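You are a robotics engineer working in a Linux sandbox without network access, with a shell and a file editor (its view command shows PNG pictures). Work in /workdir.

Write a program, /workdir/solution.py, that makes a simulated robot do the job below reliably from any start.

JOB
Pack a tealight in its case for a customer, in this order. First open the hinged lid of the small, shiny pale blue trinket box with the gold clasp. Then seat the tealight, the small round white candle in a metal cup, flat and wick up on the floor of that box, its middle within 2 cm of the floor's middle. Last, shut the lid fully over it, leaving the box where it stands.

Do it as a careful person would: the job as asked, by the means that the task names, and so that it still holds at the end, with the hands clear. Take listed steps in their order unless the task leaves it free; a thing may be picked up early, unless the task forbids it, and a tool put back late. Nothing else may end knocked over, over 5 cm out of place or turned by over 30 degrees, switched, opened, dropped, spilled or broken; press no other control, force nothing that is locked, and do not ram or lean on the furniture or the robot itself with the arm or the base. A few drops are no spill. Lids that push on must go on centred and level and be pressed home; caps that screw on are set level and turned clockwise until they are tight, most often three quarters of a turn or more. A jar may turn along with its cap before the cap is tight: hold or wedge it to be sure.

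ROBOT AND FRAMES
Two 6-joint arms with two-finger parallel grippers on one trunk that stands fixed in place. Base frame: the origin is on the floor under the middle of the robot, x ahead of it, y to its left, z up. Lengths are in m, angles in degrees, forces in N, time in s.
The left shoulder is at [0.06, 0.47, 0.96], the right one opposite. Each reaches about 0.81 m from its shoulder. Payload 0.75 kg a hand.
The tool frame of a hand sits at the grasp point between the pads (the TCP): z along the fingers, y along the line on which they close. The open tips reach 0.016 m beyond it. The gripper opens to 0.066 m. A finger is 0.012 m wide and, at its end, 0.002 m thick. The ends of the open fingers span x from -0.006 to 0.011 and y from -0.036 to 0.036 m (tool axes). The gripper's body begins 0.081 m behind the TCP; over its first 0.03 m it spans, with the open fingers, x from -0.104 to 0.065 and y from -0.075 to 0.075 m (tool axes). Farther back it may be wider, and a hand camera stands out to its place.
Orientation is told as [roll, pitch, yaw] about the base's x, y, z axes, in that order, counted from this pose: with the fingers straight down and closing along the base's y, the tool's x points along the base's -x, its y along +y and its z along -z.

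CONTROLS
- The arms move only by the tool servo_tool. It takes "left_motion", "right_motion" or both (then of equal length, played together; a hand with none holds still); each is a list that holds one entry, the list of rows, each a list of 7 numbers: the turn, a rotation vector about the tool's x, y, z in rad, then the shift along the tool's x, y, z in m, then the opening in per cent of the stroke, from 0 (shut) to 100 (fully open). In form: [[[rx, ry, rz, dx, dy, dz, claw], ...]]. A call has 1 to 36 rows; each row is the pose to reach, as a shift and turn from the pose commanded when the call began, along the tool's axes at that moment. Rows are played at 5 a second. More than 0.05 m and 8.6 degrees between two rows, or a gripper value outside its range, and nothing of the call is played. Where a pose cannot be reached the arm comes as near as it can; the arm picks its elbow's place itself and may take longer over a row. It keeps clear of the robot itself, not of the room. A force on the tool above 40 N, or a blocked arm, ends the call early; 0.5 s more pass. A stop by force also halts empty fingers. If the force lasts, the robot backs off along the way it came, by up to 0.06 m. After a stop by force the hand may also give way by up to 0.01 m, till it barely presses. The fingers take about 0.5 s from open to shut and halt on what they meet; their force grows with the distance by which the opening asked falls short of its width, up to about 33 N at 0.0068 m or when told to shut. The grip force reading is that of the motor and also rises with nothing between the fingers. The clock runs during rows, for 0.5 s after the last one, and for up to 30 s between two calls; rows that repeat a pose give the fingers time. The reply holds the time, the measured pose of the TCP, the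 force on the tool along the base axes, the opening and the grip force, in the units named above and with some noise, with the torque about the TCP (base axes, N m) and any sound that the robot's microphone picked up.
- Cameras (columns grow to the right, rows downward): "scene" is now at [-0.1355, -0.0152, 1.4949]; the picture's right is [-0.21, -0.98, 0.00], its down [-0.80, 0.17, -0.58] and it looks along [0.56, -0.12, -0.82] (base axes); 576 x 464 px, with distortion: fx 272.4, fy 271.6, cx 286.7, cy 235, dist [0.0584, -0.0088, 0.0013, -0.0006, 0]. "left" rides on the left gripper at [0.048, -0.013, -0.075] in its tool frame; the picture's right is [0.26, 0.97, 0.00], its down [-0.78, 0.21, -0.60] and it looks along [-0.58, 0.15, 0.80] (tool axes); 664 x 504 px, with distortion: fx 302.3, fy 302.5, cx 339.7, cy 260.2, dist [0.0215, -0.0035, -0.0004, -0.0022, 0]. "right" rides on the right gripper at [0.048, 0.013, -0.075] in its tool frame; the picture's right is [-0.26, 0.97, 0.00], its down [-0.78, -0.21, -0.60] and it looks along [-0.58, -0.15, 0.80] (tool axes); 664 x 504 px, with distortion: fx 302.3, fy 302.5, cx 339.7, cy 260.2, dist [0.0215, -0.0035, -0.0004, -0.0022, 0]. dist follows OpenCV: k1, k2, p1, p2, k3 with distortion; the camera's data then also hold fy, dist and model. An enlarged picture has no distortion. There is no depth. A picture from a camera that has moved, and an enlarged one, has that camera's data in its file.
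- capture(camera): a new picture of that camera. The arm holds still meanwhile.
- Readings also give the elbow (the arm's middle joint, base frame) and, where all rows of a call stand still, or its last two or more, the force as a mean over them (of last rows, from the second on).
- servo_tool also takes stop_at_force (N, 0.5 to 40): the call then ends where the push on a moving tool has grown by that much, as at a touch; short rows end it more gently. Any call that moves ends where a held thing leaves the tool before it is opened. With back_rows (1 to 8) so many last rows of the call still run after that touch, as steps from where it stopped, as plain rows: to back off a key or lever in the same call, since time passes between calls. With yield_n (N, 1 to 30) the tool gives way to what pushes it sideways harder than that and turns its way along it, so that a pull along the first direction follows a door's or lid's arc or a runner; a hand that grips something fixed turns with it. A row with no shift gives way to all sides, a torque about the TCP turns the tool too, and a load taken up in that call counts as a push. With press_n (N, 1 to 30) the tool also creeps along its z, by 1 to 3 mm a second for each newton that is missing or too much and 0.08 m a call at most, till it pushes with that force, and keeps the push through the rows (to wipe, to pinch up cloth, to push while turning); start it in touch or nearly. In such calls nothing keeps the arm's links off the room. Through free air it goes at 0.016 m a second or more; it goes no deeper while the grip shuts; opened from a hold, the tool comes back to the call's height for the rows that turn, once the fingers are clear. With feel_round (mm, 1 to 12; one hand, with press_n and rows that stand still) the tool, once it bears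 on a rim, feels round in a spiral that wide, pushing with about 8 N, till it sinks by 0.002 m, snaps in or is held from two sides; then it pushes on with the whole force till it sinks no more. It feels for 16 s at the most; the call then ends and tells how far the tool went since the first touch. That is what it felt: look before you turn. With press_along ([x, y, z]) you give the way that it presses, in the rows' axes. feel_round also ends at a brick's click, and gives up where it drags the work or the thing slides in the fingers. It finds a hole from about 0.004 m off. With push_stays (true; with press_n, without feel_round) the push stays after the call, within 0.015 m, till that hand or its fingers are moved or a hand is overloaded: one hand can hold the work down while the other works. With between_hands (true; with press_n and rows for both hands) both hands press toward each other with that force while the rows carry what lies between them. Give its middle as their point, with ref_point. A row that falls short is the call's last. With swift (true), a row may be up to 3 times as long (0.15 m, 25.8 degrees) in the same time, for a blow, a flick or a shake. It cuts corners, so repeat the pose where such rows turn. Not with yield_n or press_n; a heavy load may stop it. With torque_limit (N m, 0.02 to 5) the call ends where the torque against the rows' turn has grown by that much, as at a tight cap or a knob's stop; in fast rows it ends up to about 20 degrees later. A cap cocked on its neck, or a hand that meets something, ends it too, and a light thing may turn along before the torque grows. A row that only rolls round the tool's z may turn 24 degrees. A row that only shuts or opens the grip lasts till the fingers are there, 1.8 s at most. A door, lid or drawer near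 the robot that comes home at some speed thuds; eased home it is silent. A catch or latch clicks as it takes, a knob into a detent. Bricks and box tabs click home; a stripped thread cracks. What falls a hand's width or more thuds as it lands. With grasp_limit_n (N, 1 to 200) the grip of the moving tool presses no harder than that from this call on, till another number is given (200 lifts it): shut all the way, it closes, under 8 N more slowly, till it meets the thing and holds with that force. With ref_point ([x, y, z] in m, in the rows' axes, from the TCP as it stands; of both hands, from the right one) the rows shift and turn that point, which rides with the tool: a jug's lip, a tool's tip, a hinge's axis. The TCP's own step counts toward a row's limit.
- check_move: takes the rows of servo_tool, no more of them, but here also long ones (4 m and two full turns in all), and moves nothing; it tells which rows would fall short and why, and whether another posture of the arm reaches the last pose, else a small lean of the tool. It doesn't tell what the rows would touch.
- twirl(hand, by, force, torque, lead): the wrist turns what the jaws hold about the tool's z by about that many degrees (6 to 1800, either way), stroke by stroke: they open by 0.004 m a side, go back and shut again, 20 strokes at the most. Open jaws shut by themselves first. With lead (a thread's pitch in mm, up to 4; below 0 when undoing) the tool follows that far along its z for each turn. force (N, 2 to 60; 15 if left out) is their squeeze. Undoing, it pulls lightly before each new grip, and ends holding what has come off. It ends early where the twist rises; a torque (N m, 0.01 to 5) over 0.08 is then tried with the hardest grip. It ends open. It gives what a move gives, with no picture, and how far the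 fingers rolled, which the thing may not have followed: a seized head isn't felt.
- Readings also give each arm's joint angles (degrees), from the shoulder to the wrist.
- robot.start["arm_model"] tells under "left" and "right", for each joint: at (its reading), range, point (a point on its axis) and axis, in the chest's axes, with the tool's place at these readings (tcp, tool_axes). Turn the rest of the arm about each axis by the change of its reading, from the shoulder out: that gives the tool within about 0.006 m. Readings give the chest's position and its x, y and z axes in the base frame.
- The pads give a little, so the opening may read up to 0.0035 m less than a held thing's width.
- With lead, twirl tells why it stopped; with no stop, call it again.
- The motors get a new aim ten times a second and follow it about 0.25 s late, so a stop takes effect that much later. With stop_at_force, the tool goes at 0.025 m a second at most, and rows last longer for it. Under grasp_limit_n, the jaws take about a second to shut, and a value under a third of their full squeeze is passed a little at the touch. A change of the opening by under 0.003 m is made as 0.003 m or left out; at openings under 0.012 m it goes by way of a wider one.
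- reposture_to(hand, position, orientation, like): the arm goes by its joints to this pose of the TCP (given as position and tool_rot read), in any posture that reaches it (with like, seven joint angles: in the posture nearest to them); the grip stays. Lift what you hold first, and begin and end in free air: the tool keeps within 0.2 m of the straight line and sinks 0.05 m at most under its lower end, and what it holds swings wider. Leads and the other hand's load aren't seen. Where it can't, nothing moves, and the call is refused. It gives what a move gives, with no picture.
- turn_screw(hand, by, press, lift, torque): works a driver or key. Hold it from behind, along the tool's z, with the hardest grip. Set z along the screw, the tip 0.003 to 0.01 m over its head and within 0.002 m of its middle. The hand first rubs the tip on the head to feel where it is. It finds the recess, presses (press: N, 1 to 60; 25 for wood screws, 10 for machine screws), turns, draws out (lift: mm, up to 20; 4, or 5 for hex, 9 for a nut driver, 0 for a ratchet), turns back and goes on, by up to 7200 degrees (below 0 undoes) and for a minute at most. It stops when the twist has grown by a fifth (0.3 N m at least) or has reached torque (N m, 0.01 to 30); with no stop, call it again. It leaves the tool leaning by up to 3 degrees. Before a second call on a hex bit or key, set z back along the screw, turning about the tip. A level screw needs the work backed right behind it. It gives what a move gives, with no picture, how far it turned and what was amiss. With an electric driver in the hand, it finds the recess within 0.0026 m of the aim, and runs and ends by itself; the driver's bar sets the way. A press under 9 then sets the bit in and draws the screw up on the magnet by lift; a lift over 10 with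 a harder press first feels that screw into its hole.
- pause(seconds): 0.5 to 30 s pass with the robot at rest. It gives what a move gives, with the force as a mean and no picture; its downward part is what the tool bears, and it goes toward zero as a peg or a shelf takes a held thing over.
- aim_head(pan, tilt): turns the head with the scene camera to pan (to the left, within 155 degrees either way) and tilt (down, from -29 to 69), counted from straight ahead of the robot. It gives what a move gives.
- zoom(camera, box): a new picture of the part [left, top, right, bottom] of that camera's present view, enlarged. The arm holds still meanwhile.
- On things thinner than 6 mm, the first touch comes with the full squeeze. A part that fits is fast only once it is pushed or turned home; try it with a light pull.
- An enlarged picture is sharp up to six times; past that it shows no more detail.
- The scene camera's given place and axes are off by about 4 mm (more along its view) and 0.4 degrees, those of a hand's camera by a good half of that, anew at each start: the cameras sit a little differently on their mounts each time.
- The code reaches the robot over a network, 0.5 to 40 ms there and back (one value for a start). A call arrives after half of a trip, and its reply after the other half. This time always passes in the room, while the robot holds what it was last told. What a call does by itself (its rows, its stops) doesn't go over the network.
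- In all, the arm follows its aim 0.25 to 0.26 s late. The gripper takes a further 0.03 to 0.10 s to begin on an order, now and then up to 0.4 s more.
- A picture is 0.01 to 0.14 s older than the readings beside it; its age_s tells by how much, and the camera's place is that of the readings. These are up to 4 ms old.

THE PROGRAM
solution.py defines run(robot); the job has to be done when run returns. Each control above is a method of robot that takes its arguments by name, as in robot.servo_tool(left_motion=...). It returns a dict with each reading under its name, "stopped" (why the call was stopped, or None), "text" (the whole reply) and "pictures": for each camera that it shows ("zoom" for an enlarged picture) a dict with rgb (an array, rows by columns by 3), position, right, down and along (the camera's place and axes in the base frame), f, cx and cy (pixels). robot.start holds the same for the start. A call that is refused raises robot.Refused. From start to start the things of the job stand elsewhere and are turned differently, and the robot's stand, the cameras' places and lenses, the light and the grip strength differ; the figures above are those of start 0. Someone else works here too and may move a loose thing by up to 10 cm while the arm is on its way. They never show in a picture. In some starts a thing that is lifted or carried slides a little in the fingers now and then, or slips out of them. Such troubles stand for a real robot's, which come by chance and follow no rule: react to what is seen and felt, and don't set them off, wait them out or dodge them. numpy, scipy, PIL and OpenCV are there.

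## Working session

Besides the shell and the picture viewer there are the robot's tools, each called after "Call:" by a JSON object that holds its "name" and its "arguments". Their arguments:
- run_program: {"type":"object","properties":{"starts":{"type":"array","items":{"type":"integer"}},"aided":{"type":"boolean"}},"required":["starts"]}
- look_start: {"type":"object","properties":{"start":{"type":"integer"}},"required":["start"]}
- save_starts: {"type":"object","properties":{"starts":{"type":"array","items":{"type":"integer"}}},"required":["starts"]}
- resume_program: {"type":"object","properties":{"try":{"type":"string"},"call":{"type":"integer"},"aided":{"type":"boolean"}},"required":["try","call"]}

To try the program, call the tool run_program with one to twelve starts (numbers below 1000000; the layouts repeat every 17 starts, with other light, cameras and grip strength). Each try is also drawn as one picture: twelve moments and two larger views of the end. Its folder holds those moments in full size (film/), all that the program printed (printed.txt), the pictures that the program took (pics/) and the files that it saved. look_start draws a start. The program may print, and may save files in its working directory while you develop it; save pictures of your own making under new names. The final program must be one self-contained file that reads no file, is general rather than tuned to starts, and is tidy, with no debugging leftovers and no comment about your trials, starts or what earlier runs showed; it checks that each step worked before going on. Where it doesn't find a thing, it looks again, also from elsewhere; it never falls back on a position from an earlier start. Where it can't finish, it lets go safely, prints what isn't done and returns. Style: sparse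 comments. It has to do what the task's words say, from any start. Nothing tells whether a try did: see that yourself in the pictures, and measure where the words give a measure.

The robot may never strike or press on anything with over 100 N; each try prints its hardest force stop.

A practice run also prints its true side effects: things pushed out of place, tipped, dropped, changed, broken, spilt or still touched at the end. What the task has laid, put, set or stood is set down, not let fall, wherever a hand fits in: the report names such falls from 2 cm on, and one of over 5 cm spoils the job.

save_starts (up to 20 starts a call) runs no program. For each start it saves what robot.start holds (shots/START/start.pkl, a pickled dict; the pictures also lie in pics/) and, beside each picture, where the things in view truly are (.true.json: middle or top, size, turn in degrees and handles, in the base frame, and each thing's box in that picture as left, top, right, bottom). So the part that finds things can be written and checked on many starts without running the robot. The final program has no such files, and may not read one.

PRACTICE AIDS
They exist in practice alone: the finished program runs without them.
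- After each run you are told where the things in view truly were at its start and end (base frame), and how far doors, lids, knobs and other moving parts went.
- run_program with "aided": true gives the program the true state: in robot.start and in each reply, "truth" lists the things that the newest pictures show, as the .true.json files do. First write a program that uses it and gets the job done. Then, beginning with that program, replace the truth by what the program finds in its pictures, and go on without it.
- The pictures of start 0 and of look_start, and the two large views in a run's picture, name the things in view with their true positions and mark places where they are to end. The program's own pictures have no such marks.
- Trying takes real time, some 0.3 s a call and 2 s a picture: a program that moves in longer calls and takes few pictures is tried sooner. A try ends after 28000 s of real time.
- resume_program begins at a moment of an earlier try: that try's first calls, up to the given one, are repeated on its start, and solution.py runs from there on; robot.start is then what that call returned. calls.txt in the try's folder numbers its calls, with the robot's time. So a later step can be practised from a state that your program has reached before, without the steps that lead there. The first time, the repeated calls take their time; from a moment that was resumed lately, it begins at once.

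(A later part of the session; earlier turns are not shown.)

View /tmp/m.png

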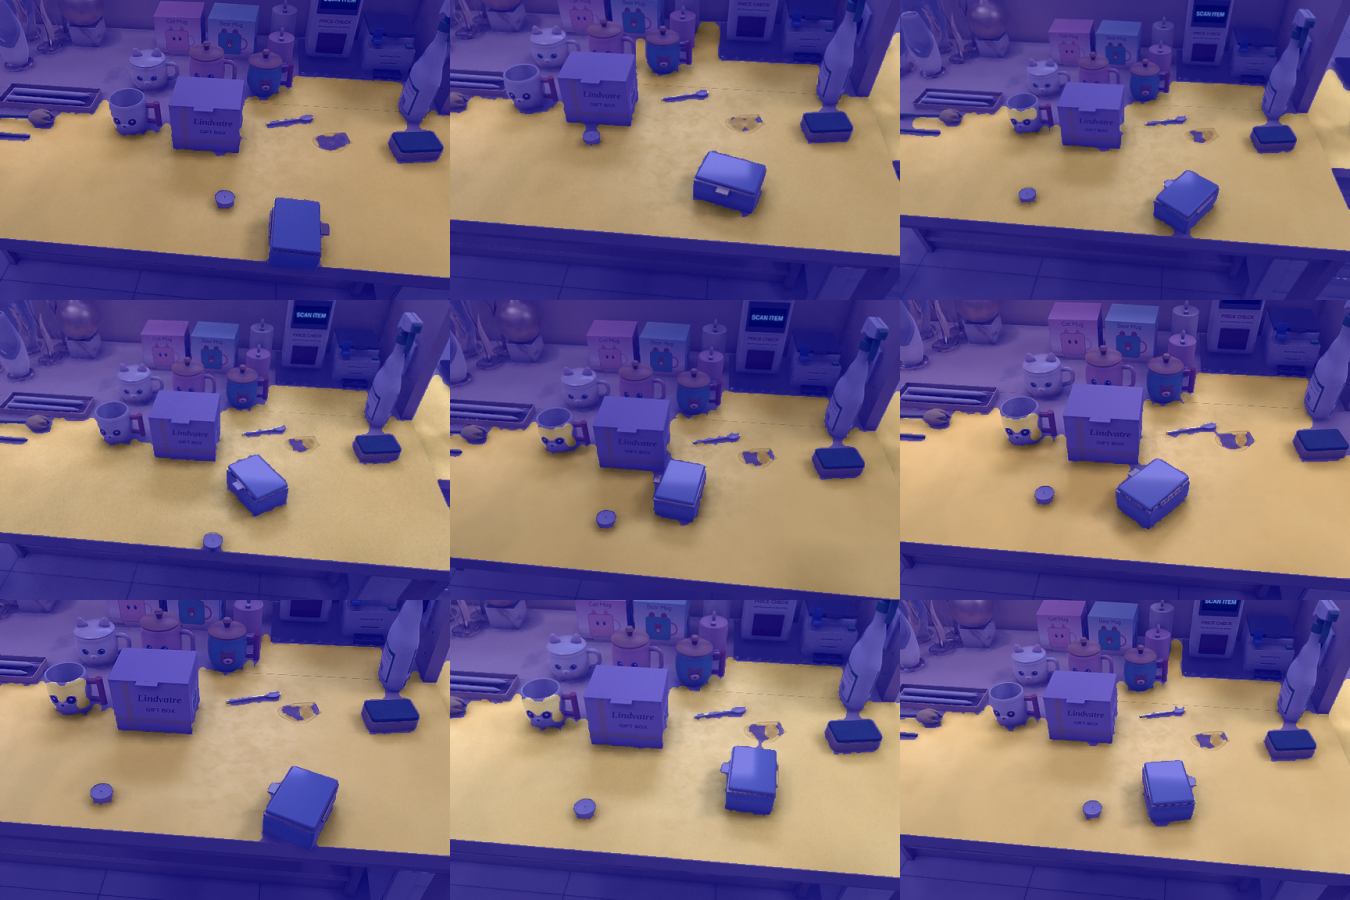

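```bash
cd /workdir; ls; ls dev runs; cat dev/p1.py
```

```text
dev
pics
runs
shots
solution.py
start0
tab.py
dev:
base.py
lay.py
mk.sh
mont.py
p1.py
vis.py

runs:
002_start11
003_start11
004_start11
005_start15
006_start15
007_start17
007_start18
007_start19
007_start20
007_start21
007_start22
007_start23
007_start24
007_start30
"""Open the trinket box, seat the tealight on its floor and shut the lid.

Lengths are in metres and angles in degrees. The box's frame has its origin under
the middle of the box, x toward the clasp and z up.
"""
from collections import namedtuple

import cv2
import numpy as np
from scipy import ndimage
from scipy.spatial.transform import Rotation

COUNTER = 0.92
UP = np.array([0.0, 0.0, 1.0])
FINGERS_DOWN = np.diag([-1.0, 1.0, -1.0])
STROKE = 0.066
PAD = np.array([0.003, 0.0, 0.010])

BOX = np.array([0.0425, 0.060, 0.045])
WALL = 0.0045
FLOOR = 0.005
HINGE = np.array([-0.0445, 0.0, 0.045])
LID_OPEN = 105.0
TAB_WIDTH = 0.024
CANDLE_RADIUS = 0.019
CANDLE_HEIGHT = 0.016

Part = namedtuple("Part", "centre axes half rounding blue")
Fit = namedtuple("Fit", "position axes lid score seen")


class Setback(Exception):
    """A step did not work out and may be tried again."""


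def turn(order, *angles):
    angles = np.stack(np.broadcast_arrays(*angles), -1)
    flat = Rotation.from_euler(order, angles.reshape(-1, len(order)), degrees=True)
    return flat.as_matrix().reshape(angles.shape[:-1] + (3, 3))


def tool_axes(yaw, tilt, roll=0.0):
    return turn("ZYX", yaw, -tilt, roll) @ FINGERS_DOWN


def length(v):
    return np.linalg.norm(v, axis=-1)


def unit(v):
    return v / (length(v)[..., None] + 1e-12)


def ring(count):
    a = np.arange(count) * 2 * np.pi / count
    return np.c_[np.cos(a), np.sin(a), 0 * a]


# ---------------------------------------------------------------- shapes

def box_parts(lid):
    """Body, lid, the lid's gold plate and the clasp, as rounded blocks."""
    swing = turn("Y", -lid)

    def on_lid(centre, half, rounding, blue):
        return Part(HINGE + swing @ (centre - HINGE), swing, np.array(half), rounding, blue)

    return [Part(UP * BOX[2] / 2, np.eye(3), BOX * [1, 1, 0.5], 0.004, True),
            on_lid((0, 0, 0.052), (0.0412, 0.0587, 0.0046), 0.004, True),
            on_lid((0, 0, 0.0464), (0.0428, 0.0607, 0.0012), 0, False),
            on_lid((0.0495, 0, 0.0481), (0.0078, TAB_WIDTH / 2, 0.0025), 0, False)]


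def block_distance(points, centre, axes, half):
    q = np.abs((points - centre) @ axes) - half
    return length(np.maximum(q, 0)) + np.minimum(q.max(-1), 0)


def ray_depths(parts, eye, points):
    """Where the rays from the eye enter each part; 1 is at the points themselves."""
    depths = []
    for part in parts:
        start, ray = (eye - part.centre) @ part.axes, (points - eye) @ part.axes + 1e-12
        half = part.half - 0.3 * part.rounding
        a, b = (-half - start) / ray, (half - start) / ray
        enter, leave = np.minimum(a, b).max(1), np.maximum(a, b).min(1)
        depths.append(np.where((enter < leave) & (enter > 0), enter, np.inf))
    return np.array(depths)


def silhouette(part, eye, spacing=0.003):
    eye, core = (eye - part.centre) @ part.axes, part.half - part.rounding
    points, normals = [np.zeros((0, 3))], [np.zeros((0, 3))]
    for a, i, j in ((0, 1, 2), (1, 2, 0), (2, 0, 1)):
        count = int(2 * (core[a] - 0.001) / spacing)
        for si, sj in ((-1, -1), (-1, 1), (1, -1), (1, 1)):
            if count < 2 or (si * eye[i] > part.half[i]) == (sj * eye[j] > part.half[j]):
                continue
            edge, out = np.zeros((count, 3)), np.zeros(3)
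            edge[:, a] = (np.arange(count) - (count - 1) / 2) * spacing
            edge[:, i], edge[:, j] = si * core[i], sj * core[j]
            out[i], out[j] = eye[j] - edge[0, j], edge[0, i] - eye[i]
            out = unit(out) * np.sign(out[i] * si + out[j] * sj)
            points.append(edge + part.rounding * out)
            normals.append(np.tile(out, (count, 1)))
    return part.centre + np.vstack(points) @ part.axes.T, np.vstack(normals) @ part.axes.T


def box_edges(eye, lid):
    """Visible borders of the blue faces: points, normals away from the blue, part numbers."""
    parts = box_parts(lid)
    outlines = [silhouette(part, eye) for part in parts]
    points, normals = (np.vstack(column) for column in zip(*outlines))
    owner = np.repeat(np.arange(len(parts)), [len(p) for p, _ in outlines])
    own = owner, np.arange(len(owner))
    before, beside = ray_depths(parts, eye, points), ray_depths(parts, eye, points + 0.0012 * normals)
    before[own] = beside[own] = np.inf
    blue = np.array([part.blue for part in parts])
    side = 1.0 * blue[owner] - (blue[beside.argmin(0)] & np.isfinite(beside.min(0)))
    keep = (before.min(0) > 0.99) & (side != 0)
    if lid < 20:
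        keep &= (owner > 0) | (points[:, 2] < BOX[2] - 0.006)
    return points[keep], (normals * side[:, None])[keep], owner[keep]


def finger_corners(gap, side, depths):
    """Corners of a finger's cross-sections at these distances from its tip."""
    d = np.asarray(depths)
    front = np.interp(d, [0, 0.05, 0.062, 0.072], [0.0085, 0.019, 0.031, 0.024])
    back = np.interp(d, [0, 0.065, 0.072], [-0.0017, -0.027, -0.02])
    inner, outer = gap / 2 + np.minimum(0.1 * d, 0.004), gap / 2 + np.minimum(0.002 + 0.4 * d, 0.027)
    return np.stack([np.c_[x, side * y, 0.016 - d]
                     for x, y in ((front, outer), (back, inner), (front, inner), (back, outer))])


def block_frame(low, high, spacing=0.011):
    ticks = [np.linspace(a, b, int(np.ceil((b - a) / spacing)) + 1) for a, b in zip(low, high)]
    grid = np.stack(np.meshgrid(*ticks, indexing="ij"), -1).reshape(-1, 3)
    return grid[(np.isclose(grid, low) | np.isclose(grid, high)).sum(1) >= 2]


HAND_BODY = np.vstack([
    block_frame((-0.035, -0.077, -0.103), (0.022, 0.077, -0.073)),
    block_frame((0.038, -0.022, -0.093), (0.064, 0.022, -0.069), 0.022),
    block_frame((-0.105, -0.024, -0.135), (-0.085, 0.024, -0.092), 0.024),
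    block_frame((-0.085, -0.022, -0.135), (-0.040, 0.022, -0.107), 0.015),
    block_frame((-0.040, -0.030, -0.230), (0.030, 0.030, -0.110), 0.030)])


def hand_points(gap):
    fingers = [finger_corners(gap, side, np.arange(0, 0.09, 0.006)).reshape(-1, 3) for side in (-1, 1)]
    return np.vstack(fingers + [HAND_BODY])


# ---------------------------------------------------------------- pictures

class View:
    """A picture with its camera."""

    def __init__(self, picture):
        self.rgb = np.ascontiguousarray(picture["rgb"])
        self.eye = np.array(picture["position"], float)
        self.axes = np.array([picture[k] for k in ("right", "down", "along")], float).T
        self.focal = np.array([picture["f"], picture.get("fy", picture["f"])])
        self.middle = np.array([picture["cx"], picture["cy"]])
        self.dist = picture.get("dist", np.zeros(5))
        self.size = np.array(self.rgb.shape[1::-1])
        self.hidden = np.zeros(self.rgb.shape[:2], np.float32)
        red, green, blue = np.moveaxis(cv2.GaussianBlur(self.rgb.astype(np.float32), (0, 0), 0.8), 2, 0)
        self.blueness = (blue - red) / (blue + red + 30)
        self.whiteness = np.log(np.minimum(red, blue) + 20)
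        self.darkness = -np.log((red + green + blue) / 3 + 20)

    def project(self, points):
        local = (points - self.eye) @ self.axes
        x, y = np.moveaxis(np.clip(local[..., :2] / np.maximum(local[..., 2:], 1e-3), -3, 3), -1, 0)
        k1, k2, p1, p2, k3 = self.dist
        r2 = np.minimum(x * x + y * y, 3)
        radial = 1 + k1 * r2 + k2 * r2 ** 2 + k3 * r2 ** 3
        bent = np.stack([x * radial + 2 * p1 * x * y + p2 * (r2 + 2 * x * x),
                         y * radial + 2 * p2 * x * y + p1 * (r2 + 2 * y * y)], -1)
        return bent * self.focal + self.middle

    def pixels_per_metre(self, point):
        return self.focal[0] / ((point - self.eye) @ self.axes[:, 2])

    def read(self, image, points, outside=np.nan):
        return pixel_values(image, self.project(points), outside)

    def open_at(self, points):
        return self.read(self.hidden, points, 1.0) < 0.5


def pixel_values(image, pixels, outside=np.nan):
    return ndimage.map_coordinates(image, [pixels[..., 1], pixels[..., 0]], order=1, cval=outside)


def match_edges(view, image, points, normals, reach):
    """The steepest fall of the image within reach of each model edge: pixel, normal, height."""
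    at = view.project(points)
    along = view.project(points + 0.001 * unit(np.cross(normals, points - view.eye))) - at
    across = unit(along[:, ::-1] * [-1, 1])
    across *= np.sign(((view.project(points + 0.001 * normals) - at) * across).sum(1))[:, None]
    steps = np.arange(-reach - 2, reach + 2.1, 0.5)
    line = at[:, None] + steps[:, None] * across[:, None]
    values = np.where(pixel_values(view.hidden, line, 1.0) > 0.01, np.nan, pixel_values(image, line))
    fall, steps = np.nan_to_num(values[:, :-6] - values[:, 6:]), steps[3:-3]
    k = np.clip((fall * np.exp(-0.5 * (steps / reach) ** 2)).argmax(1), 1, len(steps) - 2)
    a, b, c = (fall[np.arange(len(at)), k + i] for i in (-1, 0, 1))
    offset = steps[k] + 0.5 * np.clip((a - c) / (2 * np.minimum(a - 2 * b + c, -1e-6)), -1, 1)
    return at + offset[:, None] * across, across, b


def fit_edges(view, image, edges, position, axes, lid, pivot, doubt, reaches, contrast):
    """Move a model onto the picture's edges.

    edges(eye, lid) gives points, normals, weights and which points ride on the lid.
    doubt is the prior spread of the shift, of the turn about the pivot and of the lid's angle.
    """
    doubt, x = np.asarray(doubt, float), np.zeros(7)

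    def pose():
        spin = Rotation.from_rotvec(x[3:6], degrees=True).as_matrix()
        return pivot + x[:3] + spin @ (position - pivot), spin @ axes

    for reach in reaches:
        p, R = pose()
        angle = lid + x[6]
        points, normals, trust, riding = edges((view.eye - p) @ R, angle)
        if len(points) < 8:
            return Fit(p, R, angle, 0.0, 0.0)
        seen = view.open_at(p + points @ R.T)
        target, across, fall = match_edges(view, image, p + points @ R.T, normals @ R.T, reach)
        weight = trust * np.clip((fall / contrast - 0.25) / 0.75, 0, 1)
        for _ in range(3):
            p, R = pose()
            sweep = np.radians(np.cross(points - HINGE, [0, 1, 0])) * riding[:, None] @ R.T
            world = p + points @ R.T + sweep * (lid + x[6] - angle)
            at = view.project(world)
            miss = ((target - at) * across).sum(1)
            slope = np.stack([((view.project(world + 1e-4 * e) - at) * across).sum(1) / 1e-4
                              for e in np.eye(3)], 1)
            J = np.c_[slope, np.radians(np.cross(world - pivot - x[:3], slope)), (slope * sweep).sum(1)] * doubt
            w = weight / (1 + (4 * miss / reach) ** 2) / (1 + reach / 2) ** 2
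            x += doubt * np.linalg.solve(J.T @ (J * w[:, None]) + np.eye(7),
                                         J.T @ (w * miss) - x / (doubt + 1e-12))
    good = (weight * (np.abs(miss) < reach / 2))[seen].sum()
    return Fit(*pose(), lid + x[6], good / (trust[seen].sum() + 1), trust[seen].sum())


def fit_box(view, position, axes, lid, pivot, doubt, reaches):
    def edges(eye, angle):
        points, normals, owner = box_edges(eye, angle)
        faint = (owner == 0) & (points[:, 2] < BOX[2] - 0.006)
        return points, normals, np.where(faint, 0.2, 1.0), owner > 0

    return fit_edges(view, view.blueness, edges, position, axes, lid, pivot, doubt, reaches, 0.12)


def fit_candle(view, top, axes, doubt, reaches):
    """Fit the round white top of the tealight."""
    out = ring(60)

    def edges(eye, angle):
        return out * (CANDLE_RADIUS - 0.0006), out, np.ones(len(out)), np.zeros(len(out))

    return fit_edges(view, view.whiteness, edges, top, axes, 0, top, doubt, reaches, 0.15)


def plan_grid(middle, half, step):
    ticks = [np.arange(m - h, m + h, step) for m, h in zip(middle, half)]
    return np.stack(np.meshgrid(*ticks, [middle[2]], indexing="ij"), -1)[:, :, 0]


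def peaks(score, size, count):
    score = np.nan_to_num(score, nan=-9)
    found = np.argwhere((score == ndimage.maximum_filter(score, size)) & (score > -9))
    return [tuple(k) for k in found[np.argsort(-score[tuple(found.T)])[:count]]]


def box_guesses(view, middle, half, lid):
    """Poses of the box in an overview, the likeliest first."""
    grid = plan_grid(middle + UP * (0.045 if lid < 20 else 0.06), half, 0.005)
    blue = np.nan_to_num(view.read(view.blueness, grid), nan=-0.2)
    blob = ndimage.gaussian_filter(blue, 5) - 0.7 * ndimage.gaussian_filter(blue, 18)
    fits = []
    for k in peaks(blob, 17, 3):
        for yaw in range(0, 360, 30):
            axes = turn("Z", yaw)
            guess = np.r_[grid[k][:2], middle[2]] + axes[:, 0] * (0 if lid < 20 else 0.015)
            fits.append(fit_box(view, guess, axes, lid, guess, [0.05, 0.05, 0.008, 0, 0, 40, 0], (18, 14, 10, 6, 4, 3)))
    return sorted(fits, key=lambda fit: -fit.score)


def clasp_contrast(view, position, axes):
    """How much the place of the shut lid's clasp stands out from the places beside it."""
    def colour(y):
        spots = np.array([(x, y + dy, 0.0495) for x in (0.05, 0.052, 0.054, 0.0555) for dy in (-0.005, 0, 0.005)])
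        return np.stack([view.read(view.rgb[..., c].astype(float), position + spots @ axes.T, 0) for c in range(3)], 1)

    return min(length(colour(0) - colour(y)).mean() for y in (-0.02, 0.02))


def candle_guesses(view, middle, half, count=4):
    """Places at the height of middle where a white disc of the tealight's size shows."""
    step = 0.002
    grid = plan_grid(middle, half, step)
    white = ndimage.gaussian_filter(np.nan_to_num(view.read(view.whiteness, grid), nan=4.5), 0.8)
    warm = ndimage.gaussian_filter(np.nan_to_num(view.read(view.blueness, grid), nan=-0.2), 0.8)

    def falls(image):
        def shifted(v):
            return ndimage.shift(image, -np.round(v[:2] / step), order=0, mode="nearest")
        return np.array([shifted(v * 0.013) - shifted(v * 0.023) for v in ring(16)])

    inside = ndimage.uniform_filter(white, 11)
    uneven = np.sqrt(np.maximum(ndimage.uniform_filter(white ** 2, 11) - inside ** 2, 0))
    rim = np.sort(np.minimum(falls(white), 0.4), 0)[2:10].mean(0) + np.clip(falls(warm), 0, 0.1).mean(0)
    score = np.where(view.open_at(grid), rim - uneven, np.nan)
    return [grid[k] for k in peaks(score, 15, count) if score[k] > 0.04]


def wick_contrast(view, top, axes):
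    """How much darker the darkest spot near the middle is than the wax around it."""
    spots = plan_grid(np.array([0, 0, 0.001]), (0.005, 0.005), 0.0004).reshape(-1, 3)
    wax = view.read(view.whiteness, top + ring(24) * 0.011 @ axes.T, 0)
    return np.median(wax) - view.read(view.whiteness, top + spots @ axes.T, 9).min()


def bare_counter(view, around):
    """Pixels of the evenly coloured top that surrounds this point, soft shadows included."""
    logs = np.log(cv2.GaussianBlur(view.rgb.astype(np.float32), (0, 0), 1.3) + 10)
    tint = logs - logs.mean(2, keepdims=True)
    crisp = np.abs(logs - cv2.GaussianBlur(logs, (0, 0), 2)).max(2)
    crisp = ndimage.grey_closing(crisp, 3) + np.hypot(*np.gradient(tint, axis=(0, 1))).max(2)
    near = np.clip(view.project(around + ring(90) * 0.13).astype(int), 0, view.size - 1)
    usual = np.median(tint[near[:, 1], near[:, 0]], 0)
    plain = ndimage.binary_opening((crisp < 0.028) & (length(tint - usual) < 0.16), np.ones((5, 5)))
    labels = ndimage.label(plain)[0]
    votes = np.bincount(labels[near[:, 1], near[:, 0]], minlength=2)
    return ndimage.binary_dilation(labels == votes[1:].argmax() + 1, iterations=3)
```

```bash
cd /workdir; cat dev/base.py; cat /tmp/v.py; cat dev/lay.py
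```

```text
import numpy as np, cv2, pickle, time
from scipy.spatial.transform import Rotation as Rot
R0 = np.diag([-1., 1., -1.])
def rpy2R(r): return Rot.from_euler('xyz', r, degrees=True).as_matrix() @ R0
def R2rpy(R): return Rot.from_matrix(R @ R0).as_euler('xyz', degrees=True)
def tool_R(yaw, tilt, roll=0):
    return Rot.from_euler('ZYX', [yaw, -tilt, roll], degrees=True).as_matrix() @ R0
class Bot:
    def __init__(s, robot):
        s.r = robot; s.last = robot.start; s.log = []
        s.claw = {h: min(100, s.last[h+'_finger_gap']/.066*100) for h in ('left','right')}
    def call(s, name, tag='', **k):
        out = getattr(s.r, name)(**k)
        if 'left_position' in out: s.last = out
        s.log.append((name, tag, k, out))
        return out
    def pose(s, h): return np.array(s.last[h+'_position']), rpy2R(s.last[h+'_tool_rot'])
    def path(s, h, poses, claw=None, step=.03, turn=7, hold=0, **kw):
        p0, Q0 = s.pose(h)
        if claw is not None: s.claw[h] = claw
        rows = []; p, Q = p0, Q0
        for p1, Q1 in poses:
            rv = Rot.from_matrix(Q.T @ Q1).as_rotvec()
            n = max(1, int(np.ceil(max(np.linalg.norm(p1-p)/step, np.degrees(np.linalg.norm(rv))/turn))))
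            for i in range(1, n+1):
                Qi = Q @ Rot.from_rotvec(rv*i/n).as_matrix(); pi = p+(p1-p)*i/n
                rows.append([*Rot.from_matrix(Q0.T @ Qi).as_rotvec(), *(Q0.T @ (pi-p0)), s.claw[h]])
            p, Q = p1, Q1
        rows += [rows[-1]]*hold
        assert len(rows) <= 36, len(rows)
        return s.call('servo_tool', **{h+'_motion': [[list(map(float, r)) for r in rows]]}, **kw)
    def go(s, h, p, R, n=1, **kw):
        for i in range(n):
            o = s.path(h, [(np.array(p, float), R)], **kw)
            q, Q = s.pose(h)
            print('go', h, np.round(p,4), 'err mm', np.round((q-p)*1e3,1), 'deg', np.round(np.degrees(Rot.from_matrix(Q@R.T).as_rotvec()),1), o['stopped'], 'F', o[h+'_force'], 'gap', o[h+'_finger_gap'], 't', o['time_s'])
        return o
    def save(s): pickle.dump(s.log, open('log.pkl','wb'))
L1,L2,L3=.3059,.3,.1997
SH={'left':np.array([.06,.47,.96]),'right':np.array([.06,-.47,.96])}
def Rz(a): c,s=np.cos(a),np.sin(a); return np.array([[c,-s,0],[s,c,0],[0,0,1.]])
def Ry(a): c,s=np.cos(a),np.sin(a); return np.array([[c,0,s],[0,1.,0],[-s,0,c]])
def fk(h,a):
    B=Rz(a[0]); F=B@Ry(a[1]+a[2]); R=F@Rz(a[3])@Ry(a[4])@Rz(a[5])
    return SH[h]+L1*(B@Ry(a[1]))[:,2]+L2*F[:,2]+L3*R[:,2],R
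def ik(h,p,R):
    w=p-L3*R[:,2]-SH[h]; d=np.linalg.norm(w)
    if d>L1+L2: return None
    a0=np.arctan2(w[1],w[0]); a2=np.arccos((d*d-L1*L1-L2*L2)/(2*L1*L2))
    a1=np.arccos(w[2]/d)-np.arctan2(L2*np.sin(a2),L1+L2*np.cos(a2))
    M=(Rz(a0)@Ry(a1+a2)).T@R
    return np.array([a0,a1,a2,np.arctan2(M[1,2],M[0,2]),np.arccos(M[2,2]),np.arctan2(M[2,1],-M[2,0])])
class Bot2(Bot):
    cmd={}
    def repo(s,h,p,R):
        o=s.call('reposture_to',hand=h,position=list(map(float,p)),orientation=list(map(float,R2rpy(R))))
        s.cmd[h]=(np.array(p,float),R); s.rep(h,o,'repo'); return o
    def rep(s,h,o,tag=''):
        p,R=s.cmd[h]; q,Q=s.pose(h); a=ik(h,p,R); m=ik(h,q,Q)
        s.log[-1]=s.log[-1]+((p,R),)
        print(tag,h,'cmdq',np.round(np.degrees(a),1),'dq',np.round(np.degrees(m-a),2),'dp',np.round((q-p)*1e3,1),'F',o[h+'_force'],o[h+'_moment'],o['stopped'],o['time_s'])
    def mv(s,h,poses,claw=None,step=.03,turn=7,hold=0,**kw):
        p0,Q0=s.cmd[h]
        if claw is not None: s.claw[h]=claw
        rows=[];p,Q=p0,Q0
        for p1,Q1 in poses:
            p1=np.array(p1,float)
            rv=Rot.from_matrix(Q.T@Q1).as_rotvec()
            n=max(1,int(np.ceil(max(np.linalg.norm(p1-p)/step,np.degrees(np.linalg.norm(rv))/turn))))
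            for i in range(1,n+1):
                Qi=Q@Rot.from_rotvec(rv*i/n).as_matrix(); pi=p+(p1-p)*i/n
                rows.append([*Rot.from_matrix(Q0.T@Qi).as_rotvec(),*(Q0.T@(pi-p0)),s.claw[h]])
            p,Q=p1,Q1
        rows+=[rows[-1]]*hold
        o=s.call('servo_tool',**{h+'_motion':[[list(map(float,r)) for r in rows]]},**kw)
        s.cmd[h]=(p,Q); s.rep(h,o); return o
def project(cam,P):
    P=np.atleast_2d(P)-cam['position']; z=P@cam['along']; x=P@cam['right']/z; y=P@cam['down']/z
    if 'dist' in cam:
        k1,k2,p1,p2,k3=cam['dist']; r2=x*x+y*y; g=1+k1*r2+k2*r2**2+k3*r2**3
        x,y=x*g+2*p1*x*y+p2*(r2+2*x*x),y*g+p1*(r2+2*y*y)+2*p2*x*y
    return np.c_[cam['f']*x+cam['cx'],cam.get('fy',cam['f'])*y+cam['cy']]
def unit(v): v=np.asarray(v,float); return v/np.linalg.norm(v)
class Bot3(Bot2):
    def look(s,P,half,tag=''):
        u=project(s.scene,P)[0]; w=half*s.scene['f']/((P-s.scene['position'])@s.scene['along'])
        return s.call('zoom',tag=tag,camera='scene',box=[int(u[0]-w),int(u[1]-w*.8),int(u[0]+w),int(u[1]+w*.8)])
    def head(s,pan,tilt):
        s.call('aim_head',pan=pan,tilt=tilt); s.scene=s.call('capture',camera='scene')['pictures']['scene']
    def to(s,h,p,R,tol=.0015,**kw):
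        at=ik(h,np.array(p,float),R); assert at is not None
        if not hasattr(s,'off'): s.off={k:np.radians([[.15,2.1,.5,.3,.3,.4],[-.2,.1,-.45,-.35,-.45,-.4]]) for k in SH}
        for i in range(4):
            am=ik(h,*s.pose(h)); ac=ik(h,*s.cmd[h]); d=at-am
            o=np.where(d>0,s.off[h][1],s.off[h][0]); new=np.where(np.abs(d)<np.radians(.1),ac,at-o)
            s.mv(h,[fk(h,new)],**kw)
            a2=ik(h,*s.pose(h))
            for j in range(6):
                if abs(a2[j]-am[j])>np.radians(.15) and (a2[j]-am[j])*d[j]>0 or abs(d[j])>np.radians(.2): s.off[h][int(d[j]>0),j]=a2[j]-new[j]
            e=s.pose(h)[0]-p
            if np.linalg.norm(e)<tol: break
        print('TO',i+1,np.round(e*1e3,1))
import sys,glob,pickle,time; sys.path.insert(0,'/workdir/dev')
from p1 import *
from lay import *
np.set_printoptions(suppress=True,precision=2,linewidth=200)
out=[]
for run in sorted(glob.glob('/workdir/runs/007*')):
    n=int(run.split('start')[1]); c,cd,t=layout(n)
    pic=[e for e in pickle.load(open(run+'/log.pkl','rb')) if e[1]=='area'][0][3]['pictures']['zoom']; v=View(pic)
    t0=time.time(); mid=np.array([.47,.05,COUNTER]); half=(.27,.45)
    g=box_guesses(v,mid,half,0); b=g[0]; t1=time.time()
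    yaw=np.degrees(np.arctan2(b.axes[1,0],b.axes[0,0]))
    other=[f.score for f in g if length(f.position-b.position)>.03]
    print(n,'box',(b.position[:2]-c)*1e3,round((yaw-cd+180)%360-180,1),round(b.score,2),round(max(other),2),'clasp',np.array([clasp_contrast(v,b.position,b.axes@turn('Z',a)) for a in(0,180)]),round(t1-t0,1),end=' | ')
    for k in candle_guesses(v,mid+UP*CANDLE_HEIGHT,half):
        f=fit_candle(v,k,np.eye(3),[.01,.01,0,0,0,0,0],(5,3,3)); print(np.round((f.position[:2]-t)*1e3),round(f.score,2),round(wick_contrast(v,f.position,f.axes),2),end='; ')
    print()
    m=bare_counter(v,b.position); im=v.rgb[...,::-1].copy(); im[~m]=im[~m]//2+np.array([100,0,0],'u1'); out.append(cv2.resize(im,(450,360),interpolation=cv2.INTER_AREA)[:300])
cv2.imwrite('/tmp/m.png',np.vstack([np.hstack(out[k:k+3]) for k in (0,3,6)]))
import json,numpy as np
def truth(i):
    th={}
    for c in ['scene','left','right']:
        for t in json.load(open(f'/workdir/shots/{i}/pics/000_{c}.true.json'))['things']: th.setdefault(t['name'],t)
    return th
def layout(i):
    th=truth(i%17); b=th['blue trinket box']
    return np.array(b['centre'][:2]),(b['yaw']-90+180)%360-180,np.array(th['tealight']['centre'][:2])
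```

```bash
cd /workdir; cat /tmp/p2.py; echo ------; cat /tmp/t.py; echo -----; cat solution.py | tail -40; python3 -c "
import json
print(json.dumps(json.load(open('shots/0/pics/000_scene.true.json')),indent=0)[:3500])"
```

```text
import sys; sys.path.insert(0,'/workdir/dev')
from vis import *; from lay import *
import itertools
def lattice(x,y,z,s=.012):
    ax=[np.linspace(a,b,int(np.ceil((b-a)/s))+1) for a,b in (x,y,z)]
    G=np.stack(np.meshgrid(*ax,indexing='ij'),-1); m=np.ones(G.shape[:3],bool); m[1:-1,1:-1,1:-1]=False
    return G[m]
def gripper(gap):
    P=[]
    for d in np.arange(0,.09,.005):
        x0=np.interp(d,[0,.065,.072,.09],[-.005,-.030,-.022,-.022]); x1=np.interp(d,[0,.05,.062,.072],[.006,.017,.029,.022])
        t=min(.002+.4*d,.027)
        P+=[(x,s*(gap/2+y),.016-d) for s in(-1,1) for x in (x0,(x0+x1)/2,x1) for y in (0,t)]
    return np.vstack([P,lattice((-.035,.022),(-.077,.077),(-.103,-.073)),lattice((.038,.064),(-.022,.022),(-.093,-.069)),
        lattice((-.105,-.085),(-.024,.024),(-.135,-.092)),lattice((-.085,-.06),(-.024,.024),(-.138,-.104)),lattice((-.06,-.04),(-.02,.02),(-.134,-.112)),lattice((-.04,.03),(-.03,.03),(-.23,-.11),.02)])
def sdf(P,c,R,h):
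    q=np.abs((P-c)@R)-h
    return np.linalg.norm(np.maximum(q,0),axis=-1)+np.minimum(q.max(-1),0)
def clear(P,lid=105):
    I=np.eye(3)
    wall=np.maximum(sdf(P,[0,0,.0225],I,np.array([.0425,.06,.0225])),-sdf(P,[0,0,0],I,np.array([.038,.0555,1])))
    ps=parts(lid)
    return np.minimum(wall,np.minimum(sdf(P,*ps[2][:3]),sdf(P,*ps[3][:3]))).min(-1)
def ok(h,p,R):
    a=ik(h,p,R)
    if a is None: return False
    a=np.degrees(a); return a[2]>18 and a[1]<78 and 12<a[4]<120 and abs(a[5])<170

from scipy.optimize import minimize
G=gripper(.044)
def pose(x):
    yaw,tilt,roll,ox,oy,up=x; R=tool_R(yaw,tilt,roll); t=np.radians(tilt)
    return np.array([ox*1e-3,oy*1e-3,abs(up)*1e-3+.005+.005+.005*np.cos(t)+.006*abs(np.sin(t))+.019*abs(np.sin(np.radians(roll)))])-R[:,2]*.011,R
def reach(h,p,R):
    w=p-L3*R[:,2]-SH[h]; d=np.linalg.norm(w); m=.6-d
    if m>0:
        a=np.degrees(ik(h,p,R)); m=min(m,(79-a[1])*.005,(122-a[4])*.003,(168-abs(a[5]))*.003)
    return m
def cost(x,h,c,Rb):
    p,R=pose(x); cl=clear(p+G@R.T)
    m=min(reach(h,c+Rb@p,Rb@R),reach(h,c+Rb@(p+[0,0,.045]-R[:,2]*.02),Rb@R))
    return max(0,9-cl*1e3)**2/4+(x[3]**2+x[4]**2)/40+x[2]**2/80+x[5]**2/10+max(0,-m*1e3)**2+max(0,abs(x[1])-35)**2/20
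for i in [1,2,3,5,6,7,12,16,0,13]:
    c,cd,t=layout(i); Rb=Rz(np.radians(cd)); c=np.array([*c,.92]); s=f'{i:2d} cd {cd:5.0f}'
    for h in SH:
        X=[np.array([y,t,r,0,0,0.]) for y in range(-180,180,20) for t in range(-30,51,10) for r in (-15,0,15)]
        X.sort(key=lambda x:cost(x,h,c,Rb))
        rs=[minimize(cost,x,(h,c,Rb),method='Nelder-Mead',options=dict(initial_simplex=np.vstack([x,x+np.diag([8,5,5,4,4,2])]),maxfev=500)) for x in X[:4]]
        r=min(rs,key=lambda r:r.fun); p,R=pose(r.x)
        s+=f' | {h[0]} cost {r.fun:5.1f} cl {clear(p+G@R.T)*1e3:4.1f} {np.round(r.x).astype(int)}'
    print(s,flush=True)
------
import sys; sys.path.insert(0,'/workdir/dev')
from vis import *
from scipy.optimize import least_squares
np.set_printoptions(suppress=True,precision=2,linewidth=200)
E=[]
for run in ['004_start11','006_start15']:
  for e in pickle.load(open(f'/workdir/runs/{run}/log.pkl','rb')):
    o=e[3]
    if 'left_position' not in o: continue
    q=np.array(o['left_joint angles']); a=np.radians([-q[0],q[1]+11.23,q[3]-11.23,-q[4],q[5],-q[6]]); p,R=fk('left',a)
    E.append([*((p-o['left_position'])*1e3),*np.degrees(Rot.from_matrix(R@rpy2R(o['left_tool_rot']).T).as_rotvec())])
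E=np.array(E); print(E.mean(0),E.std(0))
def model(m,gap):
    P,N=[],[]
    for s in(-1,1):
        for d in np.arange(.003,.04,.003):
            P+=[(m[0]+m[1]*d,s*(gap/2+.002+.4*d),.016-d),(m[2]+m[3]*d,s*(gap/2+m[4]+.1*d),.016-d)]; N+=[(1,s*.3,0),(-1,-s*.5,0)]
        for x in np.arange(-.002,.0061,.001): P.append((x,s*(gap/2+m[4]),.016)); N.append((0,-s,.5))
    return np.array(P),np.array(N,float)
m=np.array([.008,.22,-.004,-.36,0]); data=[]
for h in SH:
    for i in range(17):
        s=pickle.load(open(f'/workdir/shots/{i}/start.pkl','rb')); cam=dict(s['pictures'][h]); sg=1 if h=='right' else -1
        R=rpy2R(s[h+'_tool_rot'])
        for k in('right','down','along'): cam[k]=np.array(cam[k])@R
        cam['position']=np.array([.048,sg*.013,-.075]); data.append([cam,np.zeros(3),s[h+'_finger_gap']])
for rnd in range(5):
    obs=[]
    for d in data:
        cam,t,gap=d; dark=-np.log(cv2.GaussianBlur(cam['rgb'].astype('f4'),(0,0),.8).mean(2)+20)
        P,N=model(m,gap)
        for reach in ([25,15,8] if rnd==0 else [5]):
            tgt,n,g,seen=find_edges(cam,dark,dark*0,P-t,N,np.ones(len(P)),reach); w=np.clip(g-.2,0,.3)/.3
            t=least_squares(lambda t:((project(cam,P-t)-tgt)*n).sum(1)*w,t,loss='cauchy',f_scale=reach/5,x_scale=1e-3).x
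        d[1]=t; obs.append((tgt,n,w))
    def f(x):
        T=x[5:].reshape(-1,3)
        return np.concatenate([((project(d[0],model(x[:5],d[2])[0]-t)-o[0])*o[1]).sum(1)*o[2] for d,o,t in zip(data,obs,T)]+[T.ravel()*500,T.mean(0)*1e5])
    if rnd<3:
        r=least_squares(f,np.r_[m,np.ravel([d[1] for d in data])],loss='soft_l1',x_scale='jac',max_nfev=8); m=r.x[:5]
        for d,t in zip(data,r.x[5:].reshape(-1,3)): d[1]=t
        print(m*1e3,np.median(np.abs(r.fun)))
T=np.array([d[1] for d in data])*1e3; print(T.mean(0),T.std(0),np.abs(T).max(0),T[:17].mean(0))
-----
    k=np.clip((g*np.exp(-.5*(s/reach)**2)).argmax(1),1,len(s)-2); i=np.arange(len(u))
    a,b,c=g[i,k-1],g[i,k],g[i,k+1]
    d=s[k]+.5*np.clip((a-c)/(2*np.minimum(a-2*b+c,-1e-6)),-1,1)
    seen=~m[:,len(s)//2+3]
    return u+d[:,None]*n,n,b,seen
def refine(cam,R,p,lid,reaches,level=False,D=DIM,prior=None):
    blue,val=blueness(cam['rgb']); bad=cv2.dilate((val<45).astype('u1'),np.ones((5,5))).astype('f4')
    for reach in reaches:
        ps=parts(lid,D); P,N,sign,K,_=edges(ps,(cam['position']-p)@R)
        tgt,n,g,seen=find_edges(cam,blue,bad,p+P@R.T,N@R.T,sign,reach)
        w0=np.clip((g-.03)/.1,0,1)*np.where(K==0,.3,1)
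        for it in range(3):
            Pw=p+P@R.T; u=project(cam,Pw); r=((tgt-u)*n).sum(1)
            G=np.stack([((project(cam,Pw+e*1e-4)-u)*n).sum(1)/1e-4 for e in np.eye(3)],1)
            J=np.c_[G,np.cross(Pw-p,G)]
            if level: J=J[:,[0,1,2,5]]
            w=w0/(1+(r/(.25*reach))**2)
            x=np.linalg.solve(J.T@(J*w[:,None])+np.diag([1e4]*3+[100]*(J.shape[1]-3))*reach**2/100,J.T@(w*r))
            p=p+x[:3]; R=Rot.from_rotvec([0,0,x[3]] if level else x[3:]).as_matrix()@R
    r=((tgt-project(cam,p+P@R.T))*n).sum(1)
    return R,p,dict(P=P,tgt=tgt,n=n,r=r,w=w0,K=K,seen=seen)
def draw(cam,R,p,info,scale=2):
    im=cv2.resize(cam['rgb'][...,::-1],None,fx=scale,fy=scale,interpolation=cv2.INTER_CUBIC)
    for a,b,w in zip(project(cam,p+info['P']@R.T),info['tgt'],info['w']):
        cv2.circle(im,tuple(np.round((a+.5)*scale-.5).astype(int)),1,(0,0,255),-1)
        if w>.1: cv2.circle(im,tuple(np.round((b+.5)*scale-.5).astype(int)),1,(0,255,0),-1)
    return im
def run(robot):
    np.set_printoptions(suppress=True,linewidth=200,precision=4)
    b = Bot3(robot); b.rep=lambda h,o,tag='': o['stopped'] and print('STOP',o['stopped'])
    try:
        for h in SH:
            if abs(robot.start[h+'_position'][1])<.4: b.repo(h,SH[h]+[.24,0,.21],tool_R(0,0))
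        b.head(6,48)
        o=b.call('zoom',tag='area',camera='scene',box=[144,100,432,332])
        T = {t['name']: t for t in o['truth']}
        b.look(np.array(T['blue trinket box']['centre'])+[0,0,.02],.14,'box')
        b.look(np.array(T['tealight']['centre']),.14,'tea')
    finally:
        b.save()
{
"time_s": 0.0,
"things": [
{
"name": "blue trinket box lid",
"centre": [
0.329,
-0.075,
0.971
],
"handles": [
[
0.327,
-0.126,
0.967
]
],
"moves": "turns",
"axis": [
-1.0,
0.04,
0.0
],
"pivot": [
0.331,
-0.03,
0.965
],
"now": -0.0,
"shut_open": [
0.0,
105.0
],
"box": [
252,
184,
294,
225
]
},
{
"name": "tealight",
"centre": [
0.415,
0.06,
0.928
],
"size": [
0.038,
0.038,
0.017
],
"yaw": 27.0,
"tilt": 0,
"foot_top_z": [
0.92,
0.937
],
"box": [
212,
190,
227,
205
]
},
{
"name": "blue trinket box",
"centre": [
0.329,
-0.074,
0.942
],
"size": [
0.12,
0.085,
0.045
],
"yaw": -2.0,
"tilt": 0,
"foot_top_z": [
0.92,
0.965
],
"box": [
258,
220,
291,
234
]
},
{
"name": "artificial tulip",
"centre": [
0.636,
0.716,
0.935
],
"size": [
0.416,
0.044,
0.039
],
"yaw": -90.0,
"tilt": 23,
"foot_top_z": [
0.907,
0.963
],
"box": [
-15,
158,
65,
178
]
},
{
"name": "orange-handled panda mug",
"centre": [
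0.64,
0.295,
0.96
],
"size": [
0.12,
0.093,
0.08
],
"yaw": -90.0,
"tilt": 0,
"foot_top_z": [
0.92,
1.0
],
"box": [
105,
128,
159,
167
]
}
]
}
```

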